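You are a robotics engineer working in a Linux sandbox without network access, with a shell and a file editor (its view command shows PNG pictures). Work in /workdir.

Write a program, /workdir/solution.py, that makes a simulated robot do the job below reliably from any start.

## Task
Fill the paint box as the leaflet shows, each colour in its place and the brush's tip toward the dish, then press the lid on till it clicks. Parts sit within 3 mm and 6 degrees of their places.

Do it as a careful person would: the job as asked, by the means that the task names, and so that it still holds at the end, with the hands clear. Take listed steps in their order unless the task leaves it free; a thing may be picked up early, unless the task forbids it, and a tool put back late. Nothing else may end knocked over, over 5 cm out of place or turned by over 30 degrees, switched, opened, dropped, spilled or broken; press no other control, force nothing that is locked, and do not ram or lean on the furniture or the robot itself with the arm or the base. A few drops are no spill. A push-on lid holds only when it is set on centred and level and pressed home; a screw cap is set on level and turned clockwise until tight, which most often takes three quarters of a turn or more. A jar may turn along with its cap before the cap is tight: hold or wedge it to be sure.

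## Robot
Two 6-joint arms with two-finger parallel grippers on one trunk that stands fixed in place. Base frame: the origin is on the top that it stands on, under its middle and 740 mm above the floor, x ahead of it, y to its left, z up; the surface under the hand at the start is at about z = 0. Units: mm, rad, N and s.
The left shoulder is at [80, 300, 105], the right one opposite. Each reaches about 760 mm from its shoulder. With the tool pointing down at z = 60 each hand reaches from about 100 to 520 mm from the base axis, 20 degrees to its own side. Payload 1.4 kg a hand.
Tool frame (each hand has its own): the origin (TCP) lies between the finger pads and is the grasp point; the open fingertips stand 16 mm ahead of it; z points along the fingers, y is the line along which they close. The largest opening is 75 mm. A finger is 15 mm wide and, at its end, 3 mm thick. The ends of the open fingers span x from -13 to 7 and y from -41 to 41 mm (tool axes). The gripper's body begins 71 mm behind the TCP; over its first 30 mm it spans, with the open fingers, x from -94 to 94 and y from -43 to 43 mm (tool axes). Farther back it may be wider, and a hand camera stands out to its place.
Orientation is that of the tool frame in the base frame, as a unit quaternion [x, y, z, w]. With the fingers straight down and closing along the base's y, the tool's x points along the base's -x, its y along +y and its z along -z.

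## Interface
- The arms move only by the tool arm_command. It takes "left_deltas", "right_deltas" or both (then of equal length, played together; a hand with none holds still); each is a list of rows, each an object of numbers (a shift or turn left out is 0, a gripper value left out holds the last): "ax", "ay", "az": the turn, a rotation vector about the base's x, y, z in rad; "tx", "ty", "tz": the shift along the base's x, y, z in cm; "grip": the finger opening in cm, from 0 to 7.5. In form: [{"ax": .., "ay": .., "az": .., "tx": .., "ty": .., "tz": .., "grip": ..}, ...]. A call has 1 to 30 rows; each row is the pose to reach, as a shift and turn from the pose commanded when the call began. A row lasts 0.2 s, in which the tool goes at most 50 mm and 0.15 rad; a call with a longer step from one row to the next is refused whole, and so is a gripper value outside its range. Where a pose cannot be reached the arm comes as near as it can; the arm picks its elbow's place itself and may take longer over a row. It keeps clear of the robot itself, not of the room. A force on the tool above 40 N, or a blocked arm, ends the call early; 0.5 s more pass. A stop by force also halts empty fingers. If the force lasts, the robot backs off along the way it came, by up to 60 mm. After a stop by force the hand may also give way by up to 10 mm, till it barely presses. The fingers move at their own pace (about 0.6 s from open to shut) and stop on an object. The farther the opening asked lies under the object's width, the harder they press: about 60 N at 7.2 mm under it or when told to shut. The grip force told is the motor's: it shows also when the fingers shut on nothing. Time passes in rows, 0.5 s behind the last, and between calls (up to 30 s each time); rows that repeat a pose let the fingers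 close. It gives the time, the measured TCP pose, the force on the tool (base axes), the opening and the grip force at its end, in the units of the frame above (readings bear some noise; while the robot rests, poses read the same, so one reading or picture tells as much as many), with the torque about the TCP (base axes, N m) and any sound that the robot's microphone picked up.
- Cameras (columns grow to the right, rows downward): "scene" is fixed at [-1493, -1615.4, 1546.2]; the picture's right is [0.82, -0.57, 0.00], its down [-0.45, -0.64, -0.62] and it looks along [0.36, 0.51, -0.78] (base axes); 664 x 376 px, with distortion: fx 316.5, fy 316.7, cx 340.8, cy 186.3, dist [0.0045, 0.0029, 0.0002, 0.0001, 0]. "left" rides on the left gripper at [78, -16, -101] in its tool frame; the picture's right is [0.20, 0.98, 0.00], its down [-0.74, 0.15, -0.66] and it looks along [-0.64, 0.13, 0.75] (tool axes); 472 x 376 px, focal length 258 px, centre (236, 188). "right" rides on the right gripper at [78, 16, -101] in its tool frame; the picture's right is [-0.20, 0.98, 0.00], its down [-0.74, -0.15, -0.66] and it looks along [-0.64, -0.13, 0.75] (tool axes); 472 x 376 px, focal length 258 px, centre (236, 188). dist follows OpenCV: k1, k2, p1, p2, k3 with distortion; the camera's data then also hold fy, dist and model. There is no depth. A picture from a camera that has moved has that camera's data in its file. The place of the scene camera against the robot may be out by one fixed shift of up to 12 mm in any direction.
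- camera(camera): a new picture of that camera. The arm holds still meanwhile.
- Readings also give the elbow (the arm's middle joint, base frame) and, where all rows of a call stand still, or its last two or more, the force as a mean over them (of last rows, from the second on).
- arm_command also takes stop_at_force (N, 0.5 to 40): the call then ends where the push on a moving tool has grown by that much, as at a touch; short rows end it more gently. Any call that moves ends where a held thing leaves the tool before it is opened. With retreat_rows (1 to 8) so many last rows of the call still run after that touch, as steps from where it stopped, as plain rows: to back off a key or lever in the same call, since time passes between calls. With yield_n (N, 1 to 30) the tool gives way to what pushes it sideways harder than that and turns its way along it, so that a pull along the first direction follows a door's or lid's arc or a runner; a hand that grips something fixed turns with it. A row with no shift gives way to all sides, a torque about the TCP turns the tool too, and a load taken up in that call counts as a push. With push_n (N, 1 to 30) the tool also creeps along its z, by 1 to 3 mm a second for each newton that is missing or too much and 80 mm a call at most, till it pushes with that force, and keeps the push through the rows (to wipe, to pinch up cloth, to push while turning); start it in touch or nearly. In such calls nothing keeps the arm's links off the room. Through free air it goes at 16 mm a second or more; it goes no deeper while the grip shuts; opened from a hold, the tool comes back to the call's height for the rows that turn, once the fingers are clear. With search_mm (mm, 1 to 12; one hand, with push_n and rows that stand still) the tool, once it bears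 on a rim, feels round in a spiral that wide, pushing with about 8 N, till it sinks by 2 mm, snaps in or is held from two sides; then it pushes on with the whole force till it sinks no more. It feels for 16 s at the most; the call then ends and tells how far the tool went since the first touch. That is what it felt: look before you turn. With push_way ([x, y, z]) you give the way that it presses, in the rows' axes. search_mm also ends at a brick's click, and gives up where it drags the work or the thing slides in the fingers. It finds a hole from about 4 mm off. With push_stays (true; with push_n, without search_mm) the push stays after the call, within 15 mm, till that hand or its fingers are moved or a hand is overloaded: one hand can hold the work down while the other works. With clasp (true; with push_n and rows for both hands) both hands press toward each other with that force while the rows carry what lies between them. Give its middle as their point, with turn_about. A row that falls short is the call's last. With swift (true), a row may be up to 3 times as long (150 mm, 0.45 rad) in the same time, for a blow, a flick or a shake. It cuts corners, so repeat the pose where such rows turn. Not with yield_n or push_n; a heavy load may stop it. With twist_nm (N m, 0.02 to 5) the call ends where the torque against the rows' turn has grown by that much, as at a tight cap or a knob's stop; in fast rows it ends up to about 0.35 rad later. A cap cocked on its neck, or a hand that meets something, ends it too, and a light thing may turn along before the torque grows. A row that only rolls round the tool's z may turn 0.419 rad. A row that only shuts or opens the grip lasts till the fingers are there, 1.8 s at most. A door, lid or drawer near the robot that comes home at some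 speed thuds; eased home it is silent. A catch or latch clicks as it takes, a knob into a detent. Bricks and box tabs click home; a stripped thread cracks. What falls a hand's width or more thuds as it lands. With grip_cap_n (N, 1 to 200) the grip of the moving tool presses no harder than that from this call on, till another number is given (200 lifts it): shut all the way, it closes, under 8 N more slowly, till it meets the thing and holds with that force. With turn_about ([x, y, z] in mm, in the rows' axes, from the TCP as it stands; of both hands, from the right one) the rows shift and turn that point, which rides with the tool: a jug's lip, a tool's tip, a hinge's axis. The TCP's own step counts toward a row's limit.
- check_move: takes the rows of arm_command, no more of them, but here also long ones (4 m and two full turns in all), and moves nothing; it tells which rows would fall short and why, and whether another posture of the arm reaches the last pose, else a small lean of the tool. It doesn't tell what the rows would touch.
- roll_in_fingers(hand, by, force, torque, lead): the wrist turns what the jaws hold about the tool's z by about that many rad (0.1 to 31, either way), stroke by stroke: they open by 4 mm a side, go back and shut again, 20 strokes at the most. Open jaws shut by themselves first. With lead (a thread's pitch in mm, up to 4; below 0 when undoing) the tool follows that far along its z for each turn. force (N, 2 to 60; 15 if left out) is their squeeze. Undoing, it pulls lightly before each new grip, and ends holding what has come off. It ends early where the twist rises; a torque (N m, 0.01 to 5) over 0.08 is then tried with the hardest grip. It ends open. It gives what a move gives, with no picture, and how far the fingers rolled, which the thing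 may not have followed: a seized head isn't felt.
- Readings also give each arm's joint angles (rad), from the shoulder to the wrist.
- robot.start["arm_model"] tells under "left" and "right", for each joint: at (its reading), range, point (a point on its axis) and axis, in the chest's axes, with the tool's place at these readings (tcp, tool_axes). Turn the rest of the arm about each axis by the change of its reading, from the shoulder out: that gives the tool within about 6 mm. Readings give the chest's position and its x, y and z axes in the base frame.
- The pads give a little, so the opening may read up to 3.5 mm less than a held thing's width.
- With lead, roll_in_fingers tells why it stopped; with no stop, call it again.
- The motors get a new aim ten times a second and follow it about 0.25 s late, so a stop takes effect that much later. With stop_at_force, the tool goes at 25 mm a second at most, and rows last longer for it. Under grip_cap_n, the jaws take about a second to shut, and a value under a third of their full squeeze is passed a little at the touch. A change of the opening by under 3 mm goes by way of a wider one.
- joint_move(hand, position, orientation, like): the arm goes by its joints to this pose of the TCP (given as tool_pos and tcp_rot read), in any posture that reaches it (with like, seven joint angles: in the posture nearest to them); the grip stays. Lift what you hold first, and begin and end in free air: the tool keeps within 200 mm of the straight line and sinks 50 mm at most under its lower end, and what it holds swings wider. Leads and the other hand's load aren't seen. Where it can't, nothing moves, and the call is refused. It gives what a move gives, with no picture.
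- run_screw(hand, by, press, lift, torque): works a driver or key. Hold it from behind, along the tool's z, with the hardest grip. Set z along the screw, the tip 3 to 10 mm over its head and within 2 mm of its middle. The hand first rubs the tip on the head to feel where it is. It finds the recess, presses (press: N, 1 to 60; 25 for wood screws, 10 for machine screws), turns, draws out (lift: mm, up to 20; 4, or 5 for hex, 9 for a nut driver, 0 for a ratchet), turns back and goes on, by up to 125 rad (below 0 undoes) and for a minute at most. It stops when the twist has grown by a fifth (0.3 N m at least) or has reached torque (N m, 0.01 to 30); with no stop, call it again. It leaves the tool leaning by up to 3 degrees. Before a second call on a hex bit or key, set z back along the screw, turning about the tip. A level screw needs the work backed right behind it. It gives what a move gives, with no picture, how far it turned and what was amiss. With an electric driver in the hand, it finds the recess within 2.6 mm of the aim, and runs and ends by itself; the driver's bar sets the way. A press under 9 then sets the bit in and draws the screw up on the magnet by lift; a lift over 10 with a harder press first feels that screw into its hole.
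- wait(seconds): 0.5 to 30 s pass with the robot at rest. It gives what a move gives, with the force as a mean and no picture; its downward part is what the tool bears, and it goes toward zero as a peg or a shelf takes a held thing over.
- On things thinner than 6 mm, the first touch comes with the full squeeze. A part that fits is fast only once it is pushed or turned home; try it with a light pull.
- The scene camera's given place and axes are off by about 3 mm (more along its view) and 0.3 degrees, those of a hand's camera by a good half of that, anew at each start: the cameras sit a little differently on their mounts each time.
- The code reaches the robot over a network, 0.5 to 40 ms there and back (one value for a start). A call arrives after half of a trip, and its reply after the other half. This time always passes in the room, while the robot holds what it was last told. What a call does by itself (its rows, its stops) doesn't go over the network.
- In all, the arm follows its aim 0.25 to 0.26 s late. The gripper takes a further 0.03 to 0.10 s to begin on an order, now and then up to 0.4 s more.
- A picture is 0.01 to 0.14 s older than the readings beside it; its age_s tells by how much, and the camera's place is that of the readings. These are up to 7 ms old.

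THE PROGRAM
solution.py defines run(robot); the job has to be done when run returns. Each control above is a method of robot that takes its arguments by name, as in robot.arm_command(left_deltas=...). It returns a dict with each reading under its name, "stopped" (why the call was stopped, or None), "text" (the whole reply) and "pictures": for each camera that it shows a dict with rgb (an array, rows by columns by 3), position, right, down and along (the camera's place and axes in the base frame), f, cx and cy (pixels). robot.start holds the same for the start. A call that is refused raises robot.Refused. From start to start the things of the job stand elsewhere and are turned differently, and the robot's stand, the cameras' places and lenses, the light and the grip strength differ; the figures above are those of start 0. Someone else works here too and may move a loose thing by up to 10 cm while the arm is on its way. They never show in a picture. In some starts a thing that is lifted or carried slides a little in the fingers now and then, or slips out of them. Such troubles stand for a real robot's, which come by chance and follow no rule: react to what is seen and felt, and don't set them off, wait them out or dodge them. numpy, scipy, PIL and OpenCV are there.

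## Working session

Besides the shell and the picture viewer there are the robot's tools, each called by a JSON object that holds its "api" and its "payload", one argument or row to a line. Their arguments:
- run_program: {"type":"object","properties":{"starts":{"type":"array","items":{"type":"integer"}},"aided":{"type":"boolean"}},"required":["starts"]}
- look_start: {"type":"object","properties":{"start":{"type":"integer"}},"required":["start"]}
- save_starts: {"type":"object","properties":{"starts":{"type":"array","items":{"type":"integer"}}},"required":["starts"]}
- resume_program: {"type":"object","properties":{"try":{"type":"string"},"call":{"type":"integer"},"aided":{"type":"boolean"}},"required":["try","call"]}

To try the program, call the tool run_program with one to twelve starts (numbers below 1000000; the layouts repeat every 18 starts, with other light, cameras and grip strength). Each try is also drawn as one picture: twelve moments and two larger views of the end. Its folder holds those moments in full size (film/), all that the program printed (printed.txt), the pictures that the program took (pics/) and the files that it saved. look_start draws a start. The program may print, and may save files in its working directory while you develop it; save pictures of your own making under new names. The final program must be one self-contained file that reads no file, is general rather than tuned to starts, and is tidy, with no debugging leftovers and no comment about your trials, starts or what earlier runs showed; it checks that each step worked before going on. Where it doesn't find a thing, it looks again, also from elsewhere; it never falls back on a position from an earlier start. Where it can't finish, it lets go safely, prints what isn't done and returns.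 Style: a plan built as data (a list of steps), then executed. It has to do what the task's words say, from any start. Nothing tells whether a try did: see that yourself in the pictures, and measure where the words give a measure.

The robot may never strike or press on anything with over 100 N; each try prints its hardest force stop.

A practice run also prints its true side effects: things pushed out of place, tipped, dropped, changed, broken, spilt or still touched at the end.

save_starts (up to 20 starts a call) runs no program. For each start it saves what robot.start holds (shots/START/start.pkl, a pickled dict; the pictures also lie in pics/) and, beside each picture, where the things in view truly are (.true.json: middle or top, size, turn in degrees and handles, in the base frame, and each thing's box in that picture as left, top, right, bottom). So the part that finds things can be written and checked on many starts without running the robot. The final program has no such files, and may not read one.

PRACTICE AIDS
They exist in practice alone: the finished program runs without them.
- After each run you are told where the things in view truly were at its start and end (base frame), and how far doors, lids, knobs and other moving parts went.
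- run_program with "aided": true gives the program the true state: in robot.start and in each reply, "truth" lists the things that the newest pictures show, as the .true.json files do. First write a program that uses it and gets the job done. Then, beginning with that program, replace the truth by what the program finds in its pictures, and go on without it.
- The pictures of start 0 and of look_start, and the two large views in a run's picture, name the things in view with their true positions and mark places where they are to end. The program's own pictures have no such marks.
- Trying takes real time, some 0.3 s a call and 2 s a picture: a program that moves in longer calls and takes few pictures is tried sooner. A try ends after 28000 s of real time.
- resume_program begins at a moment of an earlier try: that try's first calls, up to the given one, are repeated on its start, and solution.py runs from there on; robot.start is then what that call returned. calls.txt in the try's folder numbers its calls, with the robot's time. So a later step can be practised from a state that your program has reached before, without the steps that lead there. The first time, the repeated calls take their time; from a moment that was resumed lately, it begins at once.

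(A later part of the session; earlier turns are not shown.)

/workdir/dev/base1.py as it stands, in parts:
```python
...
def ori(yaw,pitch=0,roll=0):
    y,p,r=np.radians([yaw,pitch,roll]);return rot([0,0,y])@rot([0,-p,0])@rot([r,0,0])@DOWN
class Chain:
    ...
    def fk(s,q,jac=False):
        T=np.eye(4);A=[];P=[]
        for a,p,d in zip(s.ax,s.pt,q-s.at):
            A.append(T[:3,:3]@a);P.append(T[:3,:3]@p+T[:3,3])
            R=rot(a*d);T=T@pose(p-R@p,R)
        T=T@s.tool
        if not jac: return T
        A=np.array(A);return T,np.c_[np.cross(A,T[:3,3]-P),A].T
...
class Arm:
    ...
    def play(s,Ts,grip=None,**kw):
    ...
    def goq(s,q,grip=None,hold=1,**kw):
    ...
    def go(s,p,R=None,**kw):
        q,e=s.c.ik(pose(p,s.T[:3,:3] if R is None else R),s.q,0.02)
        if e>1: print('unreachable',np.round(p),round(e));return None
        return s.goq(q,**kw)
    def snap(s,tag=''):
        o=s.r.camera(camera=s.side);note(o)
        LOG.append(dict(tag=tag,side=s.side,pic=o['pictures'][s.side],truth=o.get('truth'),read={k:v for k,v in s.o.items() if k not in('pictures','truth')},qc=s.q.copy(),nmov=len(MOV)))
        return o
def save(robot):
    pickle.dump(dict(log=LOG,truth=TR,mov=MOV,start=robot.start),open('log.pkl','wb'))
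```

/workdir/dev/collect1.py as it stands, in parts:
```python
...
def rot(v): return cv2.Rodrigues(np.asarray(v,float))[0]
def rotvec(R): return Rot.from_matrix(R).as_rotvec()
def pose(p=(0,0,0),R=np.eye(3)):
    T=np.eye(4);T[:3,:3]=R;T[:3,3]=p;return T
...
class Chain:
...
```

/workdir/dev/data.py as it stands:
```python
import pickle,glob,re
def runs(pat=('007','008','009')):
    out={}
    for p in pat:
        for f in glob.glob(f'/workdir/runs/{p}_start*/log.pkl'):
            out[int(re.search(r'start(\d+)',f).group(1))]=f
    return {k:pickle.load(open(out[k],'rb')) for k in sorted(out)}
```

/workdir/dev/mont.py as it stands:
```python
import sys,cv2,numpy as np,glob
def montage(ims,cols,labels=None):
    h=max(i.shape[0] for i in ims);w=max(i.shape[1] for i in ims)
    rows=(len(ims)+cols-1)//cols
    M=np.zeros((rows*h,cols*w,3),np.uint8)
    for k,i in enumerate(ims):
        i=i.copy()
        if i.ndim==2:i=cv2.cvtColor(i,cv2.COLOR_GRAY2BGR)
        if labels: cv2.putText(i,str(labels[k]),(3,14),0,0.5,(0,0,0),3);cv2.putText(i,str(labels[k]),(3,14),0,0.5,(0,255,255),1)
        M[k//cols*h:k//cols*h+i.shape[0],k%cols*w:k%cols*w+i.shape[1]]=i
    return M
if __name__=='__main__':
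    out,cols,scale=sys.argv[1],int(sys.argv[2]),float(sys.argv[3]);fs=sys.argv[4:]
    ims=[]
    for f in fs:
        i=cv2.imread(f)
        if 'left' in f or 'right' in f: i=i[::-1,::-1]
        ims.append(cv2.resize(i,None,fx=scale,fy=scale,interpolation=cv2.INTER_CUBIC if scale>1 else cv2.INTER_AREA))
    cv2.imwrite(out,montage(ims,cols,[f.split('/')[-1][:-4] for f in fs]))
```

View /tmp/m.png

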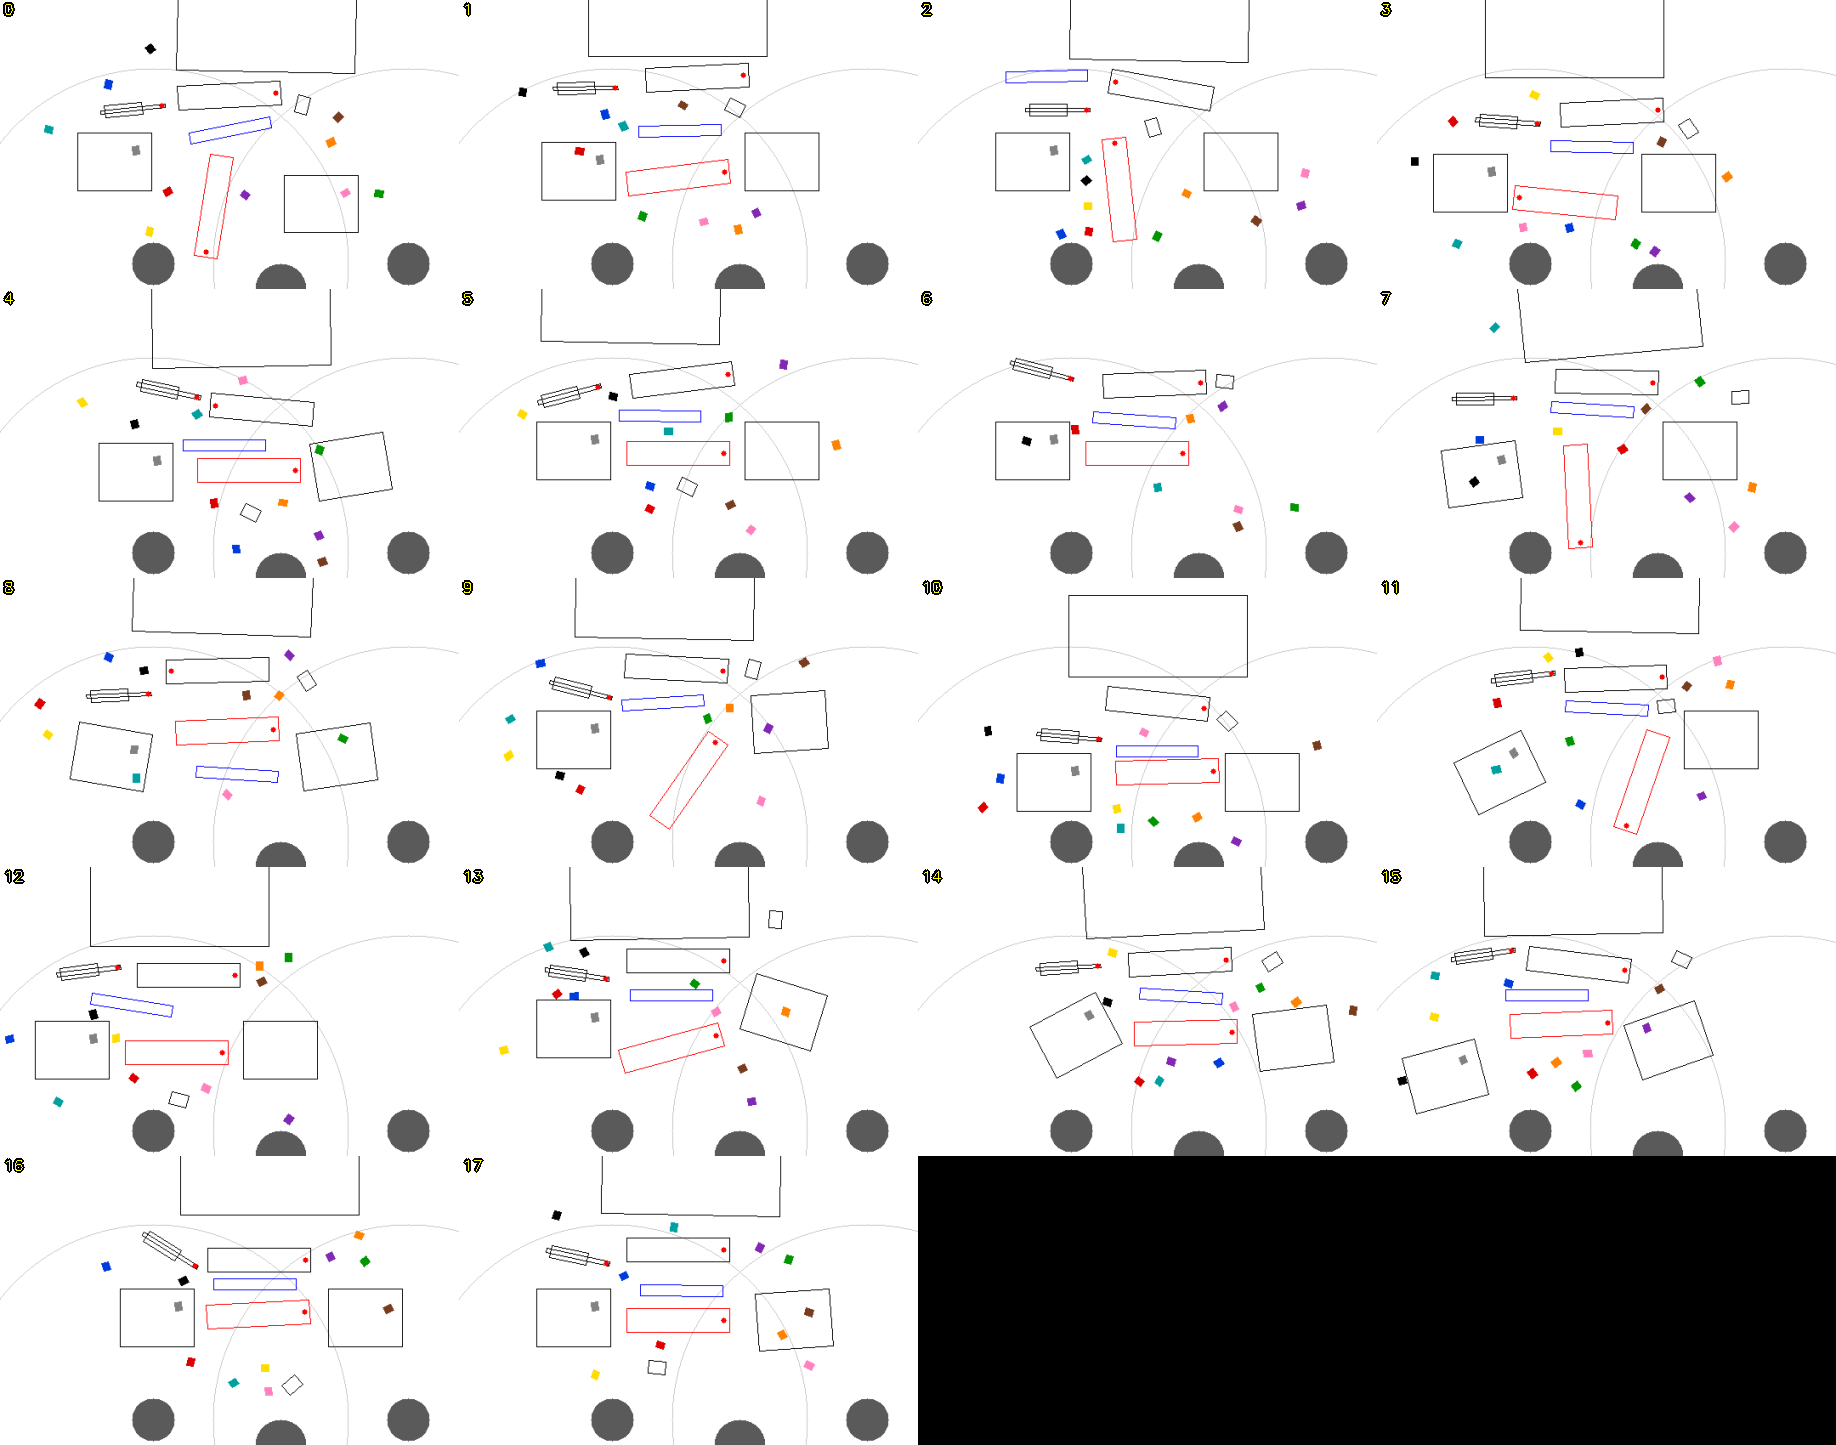

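View /tmp/m2.png

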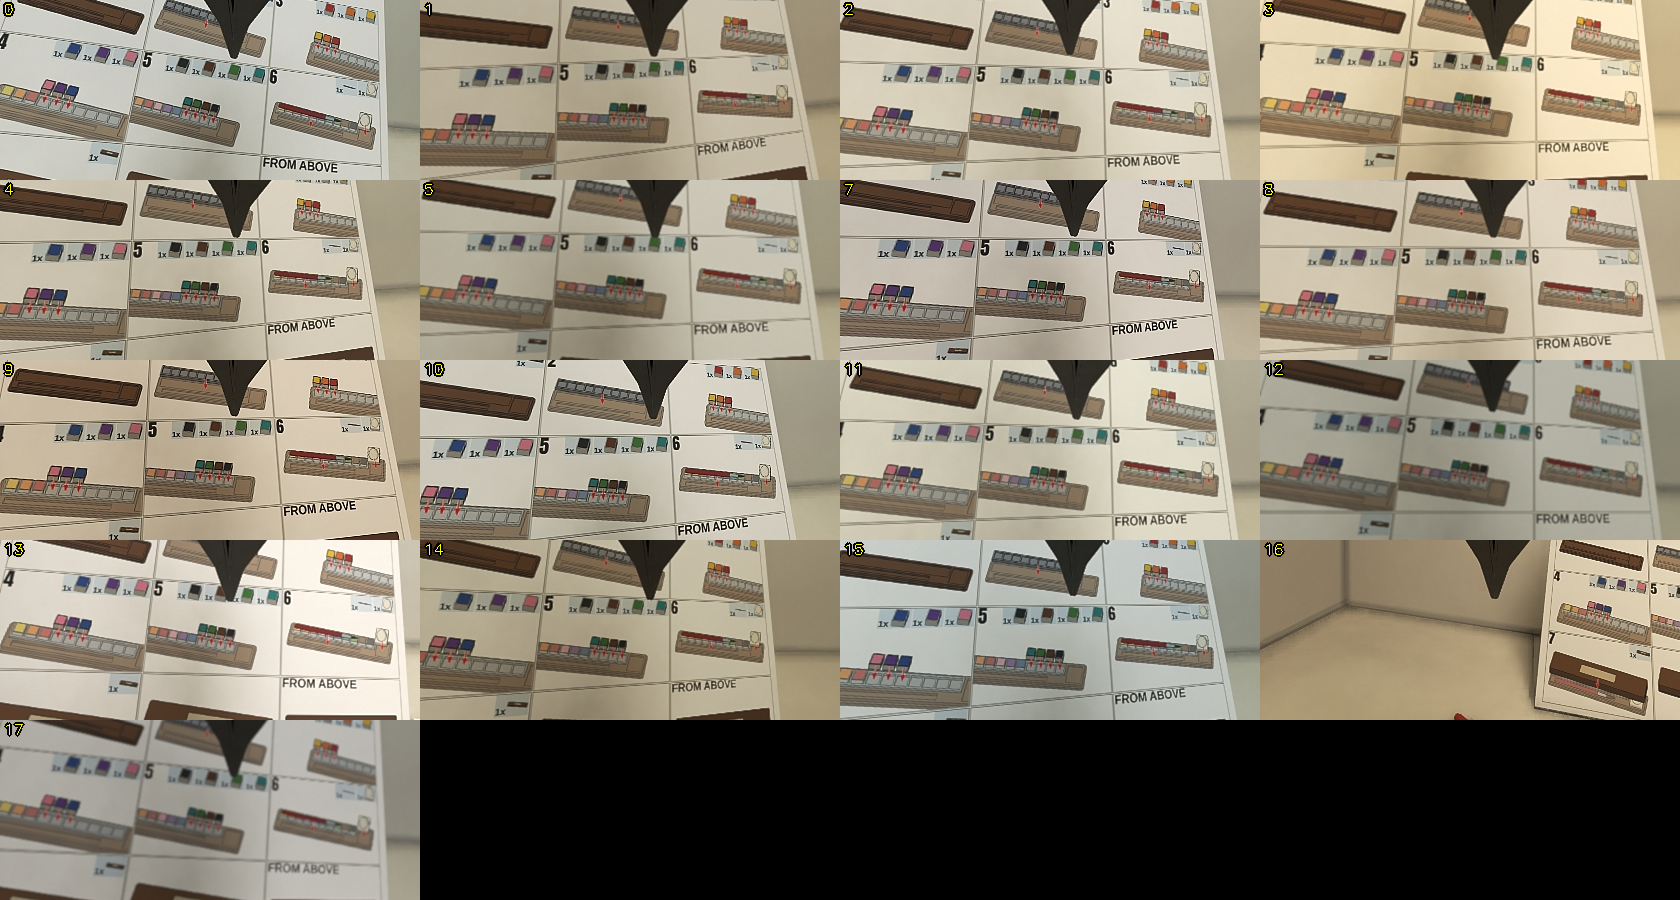

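```bash
cd /workdir
python3 dev/mont.py /tmp/m.png 3 0.9 runs/008_start6/pics/000_scene.png $(ls runs/008_start6/pics/*t.png | sed -n '4p;5p;11p;13p;18p')
```

```text
(no output)
```

View /tmp/m.png

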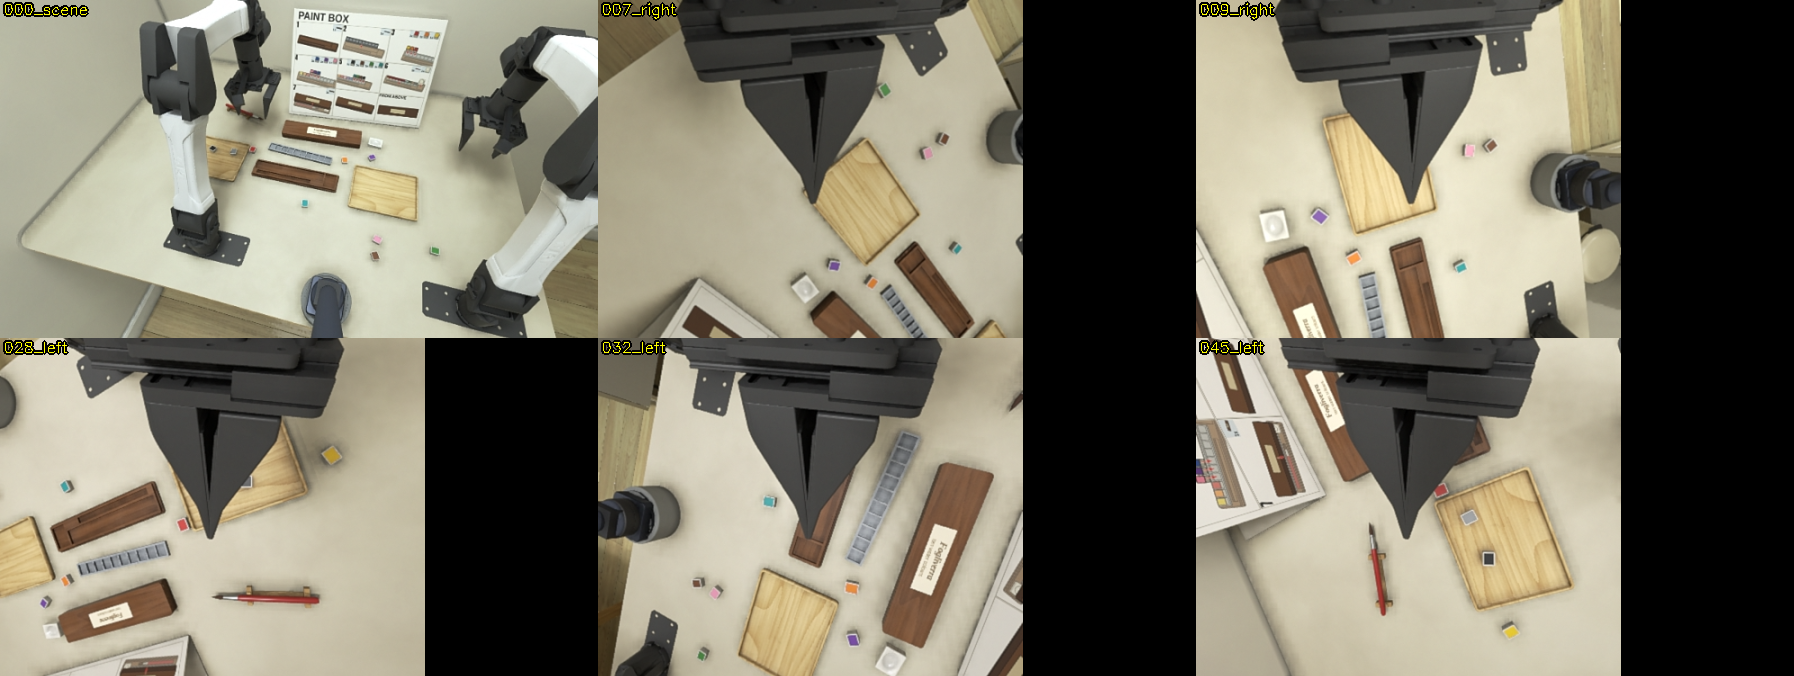

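```bash
cd /workdir
cat > /tmp/a.py <<'EOF'
import sys;sys.path.insert(0,'/workdir/dev')
from data import *;from mont import *
D=runs()
ims=[]
for s,k in((16,5),(16,6),(13,5),(13,4)):
    e=[e for e in D[s]['log'] if e['tag']=='box'][k]
    im=e['pic']['rgb'][::-1,::-1,::-1][170:376,80:400].astype(float)
    ims.append(cv2.resize((255*(im/255)**.6).astype(np.uint8),None,fx=3,fy=3,interpolation=cv2.INTER_CUBIC))
cv2.imwrite('/tmp/m.png',montage(ims,2))
ims=[]
for s,tag,n in((16,'mixing dish',None),(16,'red paint pan',None),(12,'black paint pan',None),(13,'yellow paint pan',None),(17,'mixing dish',None),(9,'mixing dish',None),(9,'black paint pan',None),(17,'pink paint pan',None)):
    es=[e for e in D[s]['log'] if e['tag']==tag]
    if not es: continue
    im=es[0]['pic']['rgb'][::-1,::-1,::-1][195:295,186:296]
    ims.append(cv2.resize(im,None,fx=4,fy=4,interpolation=cv2.INTER_CUBIC))
cv2.imwrite('/tmp/m2.png',montage(ims,4))
EOF
python3 /tmp/a.py
```

```text
(no output)
```

View /tmp/m.png

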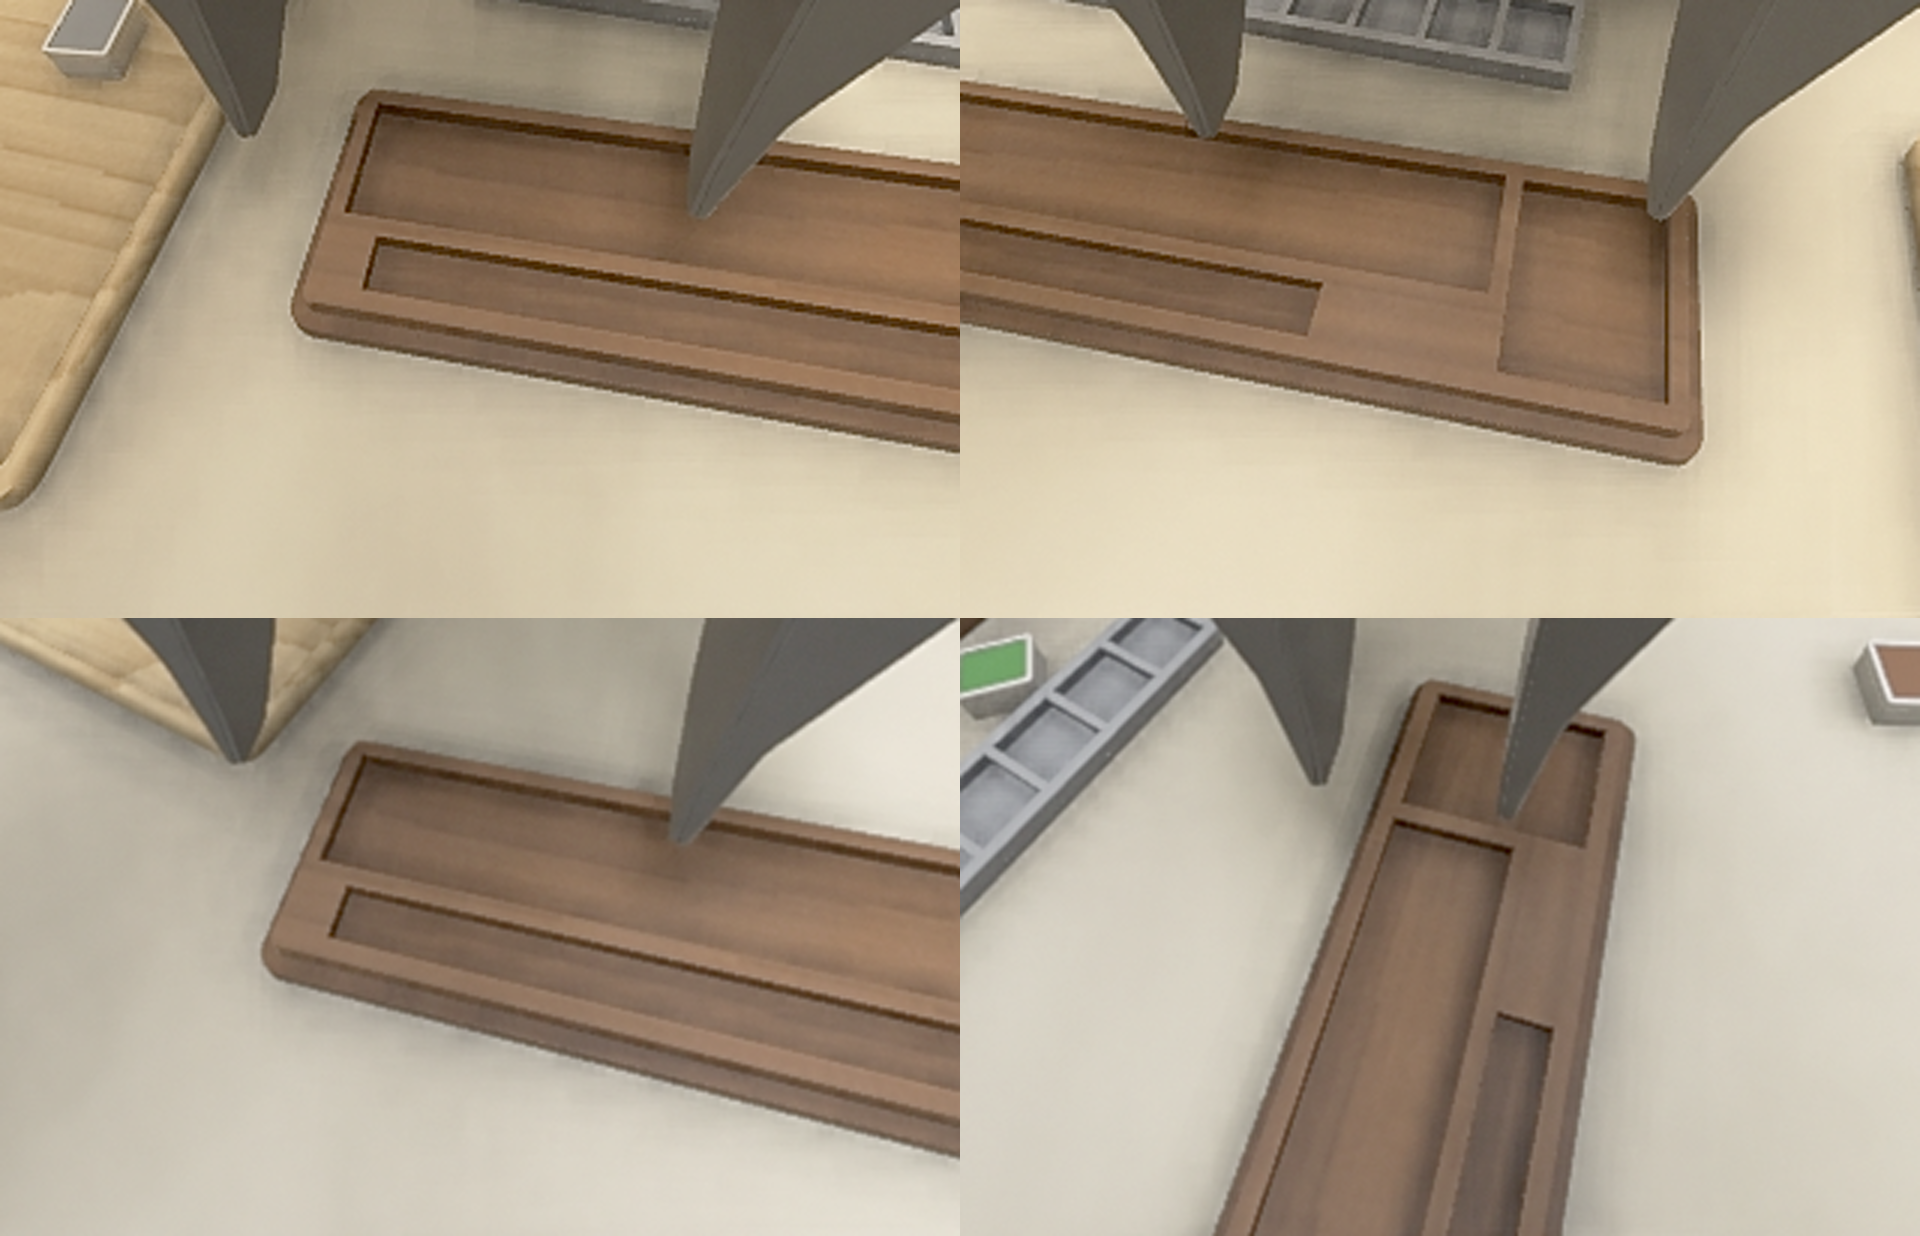

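View /tmp/m2.png

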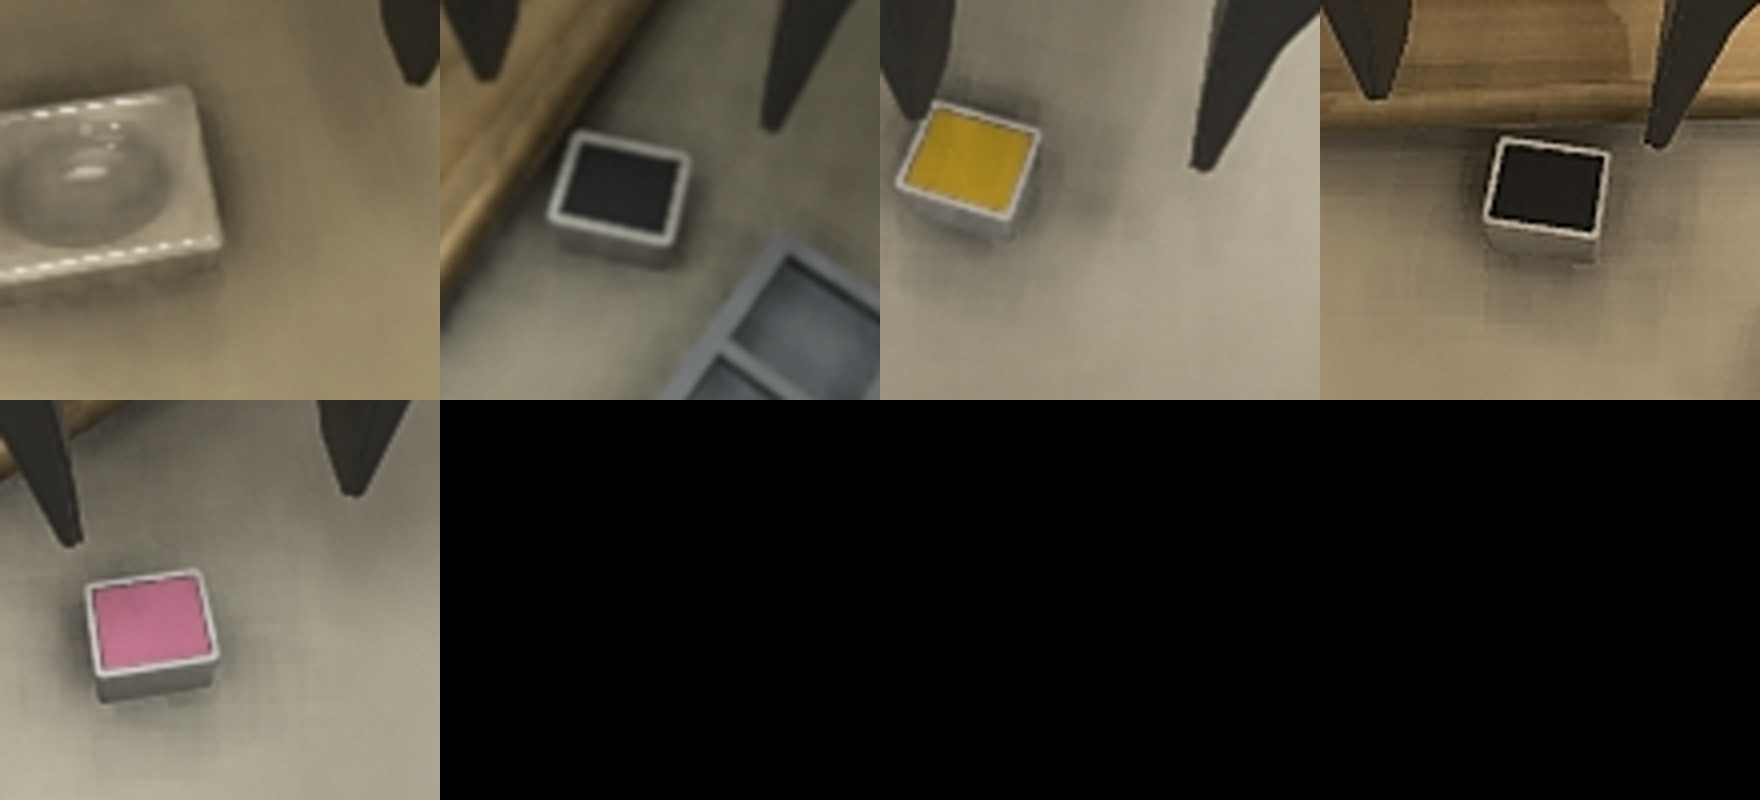

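```bash
cd /workdir; cat dev/base1.py > solution.py; cat >> solution.py <<'EOF'
def run(robot):
    L=Arm(robot,'left')
    b=TR['paint box'];c=np.array(b['centre'])
    L.go([c[0],c[1],100],ori(b['yaw']),grip=25)
    L.go([c[0],c[1]-20,60],ori(b['yaw']),grip=25);L.snap('f')
    q0=L.q.copy();sg=np.array([1,1,-1,1,1,1])
    for k in list(range(1,9))+list(range(7,-9,-1))+list(range(-7,1)):
        L.goq(q0+sg*k*np.array([.004,.004,.004,.01,.01,.01]),hold=1);L.snap('ramp')
    rng=np.random.default_rng(0)
    for i in range(10):
        q=q0+rng.uniform(-1,1,6)*.01
        A=np.array([.02,.02,.02,.03,.03,.03])*sg
        L.play([L.c.fk(q+A*a) for a in (1,-1,.8,-.7,.6,-.5,.4,-.3,.2,-.1,0)]);L.snap('dither')
    for i in range(3):
        L.play([L.T]*10);L.snap('hold')
    save(robot)
EOF
```

```text
(no output)
```

{"api": "run_program", "payload": {
  "starts": [13,16],
  "aided": true
}}

```text
start 13: the program ran to its end; ended at 68 s after 93 calls; force stops 0; side effects: none; picture: runs/010_start13/film.png
truly, at the start (base frame, mm): paint box middle [254.0, 160.0, 5.0], turned -75.0 degrees; pan rail middle [379.0, 160.0, 4.0], turned -90.0 degrees; yellow paint pan middle [249.0, 554.0, 6.0], turned -169.0 degrees; red paint pan middle [381.0, 429.0, 6.0], turned 39.0 degrees; blue paint pan middle [376.0, 389.0, 6.0], turned -179.0 degrees; black paint pan middle [479.0, 365.0, 6.0], turned -56.0 degrees; mixing dish middle [556.0, -85.0, 6.0], turned 85.0 degrees; paint brush middle [427.0, 382.0, 13.0], turned -98.0 degrees; paint box lid middle [459.0, 145.0, 10.0], turned -90.0 degrees; grey paint pan middle [326.0, 340.0, 10.0], turned -83.0 degrees; brush rest middle [430.0, 404.0, 6.0], turned -98.0 degrees; paint pan tray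 middle [299.0, 390.0, 6.0], turned -90.0 degrees; paint box leaflet middle [607.0, 188.0, 133.0], turned -89.0 degrees; paint pan tray middle [338.0, -104.0, 6.0], turned -107.0 degrees
truly, at the end (base frame, mm): paint box middle [254.0, 160.0, 5.0], turned -75.0 degrees; pan rail middle [379.0, 160.0, 4.0], turned -90.0 degrees; yellow paint pan middle [249.0, 554.0, 6.0], turned -169.0 degrees; pink paint pan middle [339.0, 55.0, 6.0], turned -148.0 degrees; purple paint pan middle [128.0, -29.0, 6.0], turned -174.0 degrees; green paint pan middle [405.0, 105.0, 6.0], turned 139.0 degrees; brown paint pan middle [206.0, -7.0, 6.0], turned -153.0 degrees; mixing dish middle [556.0, -85.0, 6.0], turned 85.0 degrees; paint brush middle [427.0, 382.0, 13.0], turned -98.0 degrees; paint box lid middle [459.0, 145.0, 10.0], turned -90.0 degrees; paint pan tray middle [338.0, -104.0, 6.0], turned -107.0 degrees; paint pan tray middle [299.0, 390.0, 6.0], turned -90.0 degrees; brush rest middle [430.0, 404.0, 6.0], turned -98.0 degrees; paint box leaflet middle [607.0, 188.0, 133.0], turned -89.0 degrees

start 16: the program ran to its end; ended at 72 s after 93 calls; force stops 0; side effects: none; picture: runs/010_start16/film.png
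truly, at the start (base frame, mm): paint box middle [307.0, 52.0, 5.0], turned -87.0 degrees; pan rail middle [379.0, 60.0, 4.0], turned -90.0 degrees; orange paint pan middle [493.0, -185.0, 6.0], turned -21.0 degrees; purple paint pan middle [443.0, -118.0, 6.0], turned -63.0 degrees; blue paint pan middle [420.0, 410.0, 6.0], turned -71.0 degrees; green paint pan middle [432.0, -199.0, 6.0], turned 36.0 degrees; black paint pan middle [386.0, 228.0, 6.0], turned -154.0 degrees; mixing dish middle [141.0, -28.0, 6.0], turned -137.0 degrees; paint brush middle [457.0, 259.0, 13.0], turned -122.0 degrees; paint box lid middle [436.0, 50.0, 10.0], turned -90.0 degrees; brush rest middle [468.0, 278.0, 6.0], turned -122.0 degrees; paint pan tray middle [299.0, 290.0, 6.0], turned -90.0 degrees; paint pan tray middle [299.0, -200.0, 6.0], turned -90.0 degrees; paint box leaflet middle [637.0, 25.0, 133.0], turned -90.0 degrees
truly, at the end (base frame, mm): paint box middle [307.0, 52.0, 5.0], turned -87.0 degrees; pan rail middle [379.0, 60.0, 4.0], turned -90.0 degrees; yellow paint pan middle [181.0, 36.0, 6.0], turned 180.0 degrees; orange paint pan middle [493.0, -185.0, 6.0], turned -21.0 degrees; purple paint pan middle [443.0, -118.0, 6.0], turned -63.0 degrees; green paint pan middle [432.0, -199.0, 6.0], turned 36.0 degrees; mixing dish middle [141.0, -28.0, 6.0], turned -137.0 degrees; paint brush middle [457.0, 259.0, 13.0], turned -122.0 degrees; paint box lid middle [436.0, 50.0, 10.0], turned -90.0 degrees; paint pan tray middle [299.0, -200.0, 6.0], turned -90.0 degrees; paint pan tray middle [299.0, 290.0, 6.0], turned -90.0 degrees; brush rest middle [468.0, 278.0, 6.0], turned -122.0 degrees; paint box leaflet middle [637.0, 25.0, 133.0], turned -90.0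 degrees
```

```bash
cd /workdir; cat > /tmp/a.py <<'EOF'
import sys;sys.path.insert(0,'/workdir/dev')
from data import *;import numpy as np
import matplotlib;matplotlib.use('Agg');import matplotlib.pyplot as plt
D=runs(['010'])
f,ax=plt.subplots(2,6,figsize=(18,7))
for r,(s,d) in enumerate(D.items()):
    qc=np.array([m['qc'] for m in d['mov'][1:]]);q=np.array([m['q'] for m in d['mov'][1:]])
    for j in range(6): ax[r,j].plot((qc[:,j]-qc[0,j])*1e3,'.-');ax[r,j].plot((q[:,j]-qc[0,j])*1e3,'.-');ax[r,j].grid()
plt.tight_layout();plt.savefig('/tmp/m.png',dpi=90)
EOF
python3 /tmp/a.py
```

```text
Traceback (most recent call last):
  File "/tmp/a.py", line 3, in <module>
    import matplotlib;matplotlib.use('Agg');import matplotlib.pyplot as plt
    ^^^^^^^^^^^^^^^^^
ModuleNotFoundError: No module named 'matplotlib'
```

```bash
cd /workdir; cat >> dev/mont.py <<'EOF'
def plot(series,w=300,h=220,title=''):
    im=np.full((h,w,3),255,np.uint8);cols=[(200,0,0),(0,0,220),(0,150,0),(0,0,0)]
    S=[(np.arange(len(s)),np.asarray(s)) if not isinstance(s,tuple) else s for s in series]
    xs=np.concatenate([s[0] for s in S]);ys=np.concatenate([s[1] for s in S]);lo,hi=np.nanmin(ys),np.nanmax(ys);x0,x1=xs.min(),xs.max()
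    P=lambda x,y:(int(5+(x-x0)/(x1-x0+1e-9)*(w-10)),int(h-8-(y-lo)/(hi-lo+1e-9)*(h-25)))
    cv2.line(im,P(x0,0),P(x1,0),(200,200,200))
    for (x,y),c,o in zip(S,cols,series):
        pts=[P(a,b) for a,b in zip(x,y) if np.isfinite(b)]
        if not isinstance(o,tuple): cv2.polylines(im,[np.array(pts)],False,c)
        for p in pts: cv2.circle(im,p,1,c,-1)
    cv2.putText(im,f'{title} [{lo:.3g},{hi:.3g}]',(3,12),0,.42,(0,0,0));cv2.rectangle(im,(0,0),(w-1,h-1),(0,0,0));return im
EOF
cat > /tmp/a.py <<'EOF'
import sys;sys.path.insert(0,'/workdir/dev')
from data import *;from mont import *
D=runs(['010']);ims=[]
for r,(s,d) in enumerate(D.items()):
    qc=np.array([m['qc'] for m in d['mov'][1:]]);q=np.array([m['q'] for m in d['mov'][1:]])
    for j in range(6): ims.append(plot([(qc[:,j]-qc[0,j])*1e3,(q[:,j]-qc[0,j])*1e3],title=f'j{j}'))
cv2.imwrite('/tmp/m.png',montage(ims,6))
EOF
python3 /tmp/a.py
```

```text
(no output)
```

View /tmp/m.png

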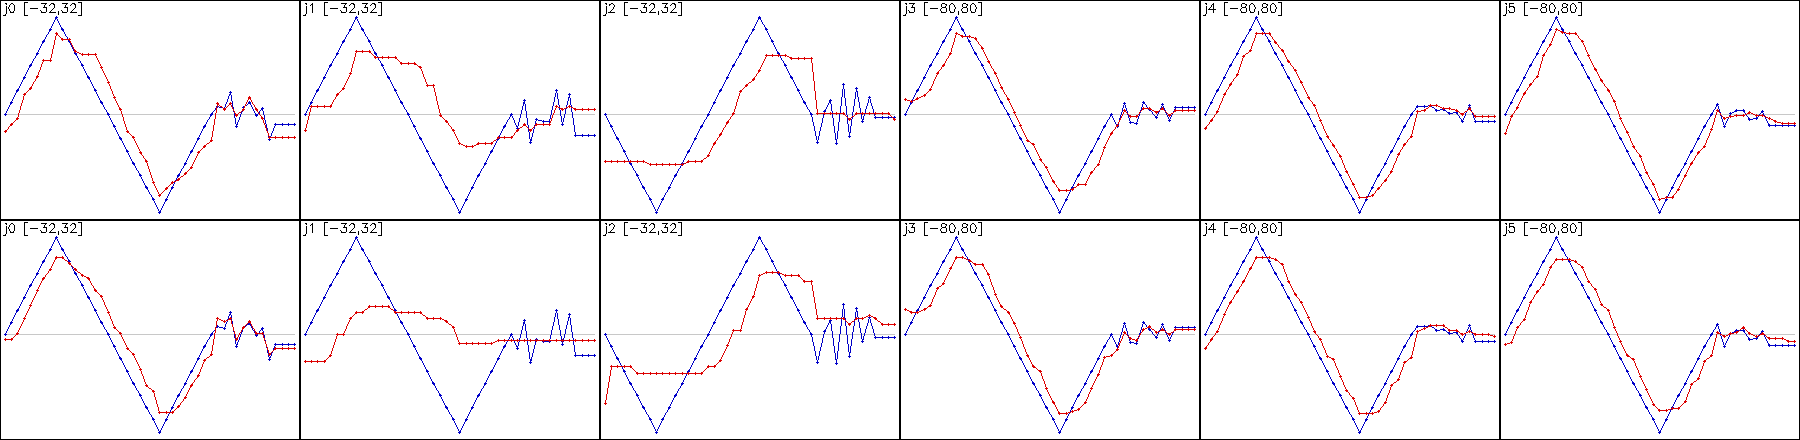

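```bash
cd /workdir
cat > /tmp/a.py <<'EOF'
import sys;sys.path.insert(0,'/workdir/dev')
from data import *;from mont import *
D=runs();ims=[]
for side in('left','right'):
  for g in (0,75):
    M=[]
    for s,d in D.items():
        P=[e['pic']['rgb'] for e in d['log'] if e['side']==side and abs(e['read'][side+'_finger_gap']-g)<2]
        if g==75:P.append(d['start']['pictures'][side]['rgb'])
        m=np.max([p.mean(2)/np.percentile(p.mean(2),75) for p in P],0);M.append(m<.55)
    m=np.mean(M,0)
    big=cv2.resize(m,None,fx=4,fy=4)
    c=max(cv2.findContours((big>.5).astype(np.uint8),cv2.RETR_EXTERNAL,cv2.CHAIN_APPROX_NONE)[0],key=len)
    ap=(cv2.approxPolyDP(c,5,True)[:,0]+.5)/4-.5
    print(side,g,ap.round().astype(int).tolist(), np.mean([e['read'][side+'_finger_gap'] for d in D.values() for e in d['log'] if abs(e['read'][side+'_finger_gap']-g)<2] or [0]))
    ims.append((255-m*255).astype(np.uint8))
cv2.imwrite('/tmp/m.png',montage(ims,4))
EOF
python3 /tmp/a.py
```

```text
left 0 [[380, 374], [377, 359], [366, 337], [315, 332], [312, 330], [315, 325], [316, 316], [304, 268], [295, 251], [253, 186], [242, 152], [238, 149], [233, 152], [222, 182], [165, 255], [158, 282], [149, 283], [121, 281], [113, 287], [98, 322], [98, 329], [89, 355], [94, 369], [94, 375], [379, 375]] 0.036245954692556634
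left 75 [[15, 258], [15, 266], [57, 331], [57, 340], [52, 351], [51, 356], [68, 375], [379, 375], [380, 374], [377, 366], [378, 360], [424, 335], [429, 331], [422, 314], [398, 271], [333, 198], [311, 163], [307, 161], [305, 163], [298, 176], [290, 290], [288, 296], [262, 295], [250, 297], [243, 304], [231, 325], [132, 318], [131, 310], [164, 160], [165, 138], [161, 135], [134, 165], [30, 240]] 74.8860655737705
right 0 [[91, 375], [377, 375], [382, 358], [374, 333], [374, 325], [358, 287], [351, 281], [323, 283], [314, 282], [306, 255], [249, 183], [237, 150], [233, 149], [230, 151], [218, 186], [170, 262], [156, 320], [161, 329], [151, 333], [117, 334], [106, 337], [95, 355], [94, 365]] 0.037165354330708666
right 75 [[461, 263], [459, 258], [455, 256], [454, 252], [449, 248], [443, 238], [437, 236], [432, 230], [425, 228], [402, 210], [388, 202], [366, 185], [345, 172], [332, 161], [312, 136], [308, 136], [306, 140], [307, 157], [313, 191], [340, 314], [337, 317], [242, 325], [236, 318], [225, 297], [212, 294], [183, 296], [181, 288], [173, 177], [167, 163], [163, 161], [158, 165], [138, 197], [72, 270], [48, 315], [42, 330], [44, 334], [92, 360], [94, 364], [92, 375], [406, 375], [421, 356], [420, 350], [414, 339], [414, 333]] 0.0
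```

View /tmp/m.png

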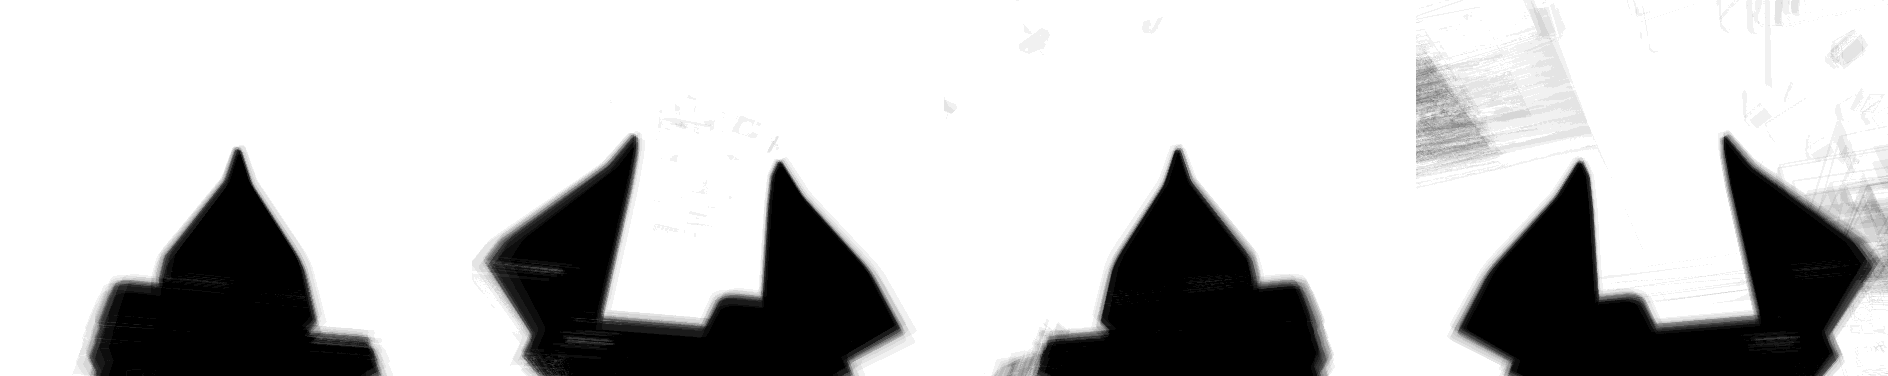

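```bash
cd /workdir; cat > /tmp/a.py <<'EOF'
import sys;sys.path.insert(0,'/workdir/dev')
from data import *;from base1 import *
from scipy.optimize import least_squares
np.set_printoptions(precision=4,suppress=True)
D=runs();A=[]
for s,d in D.items():
  for side,sg in(('left',1),('right',-1)):
    c=Chain(d['start'],side);X=[]
    for e in d['log']:
        if e['side']!=side: continue
        T=c.fk(np.array(e['read'][side+'_joint angles'])[J]);p=e['pic']
        M=np.linalg.inv(T)@pose(p['position'],np.c_[p['right'],p['down'],p['along']])
        M=np.diag([1,sg,1,1])@M@np.diag([sg,1,1,1]);X.append(np.r_[M[:3,3],rotvec(M[:3,:3])])
    A.append(np.r_[np.median(X,0),np.std(X,0)])
print(np.mean(A,0),np.std(A,0)[:6])
m=np.mean(A,0);C=m[:3];R=rot(m[3:6]);print(R.T)
def proj(P):
    c=(np.array(P)-C)@R;return c[:2]/c[2]*257.8+[236,188]
np.set_printoptions(precision=1)
for sg,a,b in[(-1,(235,150),(162,135)),(-1,(222,182),(134,165)),(-1,(165,255),(30,240)),(1,(240,150),(309,161)),(1,(253,186),(333,198)),(1,(300,260),(398,271)),(1,(316,320),(429,331)),(1,(121,281),(250,297)),(1,(113,287),(243,304))]:
    r=least_squares(lambda P:np.r_[proj(P)-a,proj(P+[0,sg*37.5,0])-b],[0,0,0.]);print(sg,r.x,r.fun)
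def ray(u,y):
    d=R@np.r_[(np.array(u)-[236,188])/257.8,1];return C+d*(y-C[1])/d[1]
for u in((305,163),(298,176),(290,290)):print(ray(u,37.5))
for u in((165,138),(164,160),(131,310)):print(ray(u,-37.5))
print(proj([0,0,0]),proj([7,0,16]),proj([-13,0,16]))
EOF
python3 /tmp/a.py
```

```text
[  77.525   -16.1419 -100.8318   -0.5996   -0.4881    1.3036    0.2932
    0.329     0.254     0.0011    0.0012    0.001 ] [0.2011 0.1396 0.2523 0.0008 0.0005 0.0008]
[[ 0.203   0.9792  0.    ]
 [-0.7384  0.1531 -0.6568]
 [-0.6431  0.1333  0.7541]]
-1 [ 6.2 -1.8 13.6] [ 0.2 -1.  -0.2  1. ]
-1 [  6.2  -7.5 -13.6] [ 0.2 -1.5 -0.2  1.4]
-1 [  8.1 -23.7 -55.5] [-0.   0.4  0.  -0.3]
1 [ 7.5  0.5 12. ] [ 0.1 -0.6 -0.1  0.6]
1 [  7.5   6.  -15.4] [ 0.1 -0.3 -0.1  0.4]
1 [  7.   20.9 -50.2] [ 0.1 -0.5 -0.1  0.5]
1 [  5.4  22.6 -69.5] [-0.   0.4  0.  -0.4]
1 [  4.5 -34.2 -63.5] [-0.1  1.5  0.2 -1.6]
1 [  3.1 -36.  -64.9] [-0.2  2.1  0.2 -2.3]
[ 4.6 37.5 14.5]
[-5.5 37.5 15.6]
[-42.5  37.5 -34.4]
[  6.  -37.5  12.5]
[ -6.9 -37.5  11.6]
[-41.4 -37.5 -51.8]
[236.1 174.9] [238.8 145.8] [231.5 175.1]
```

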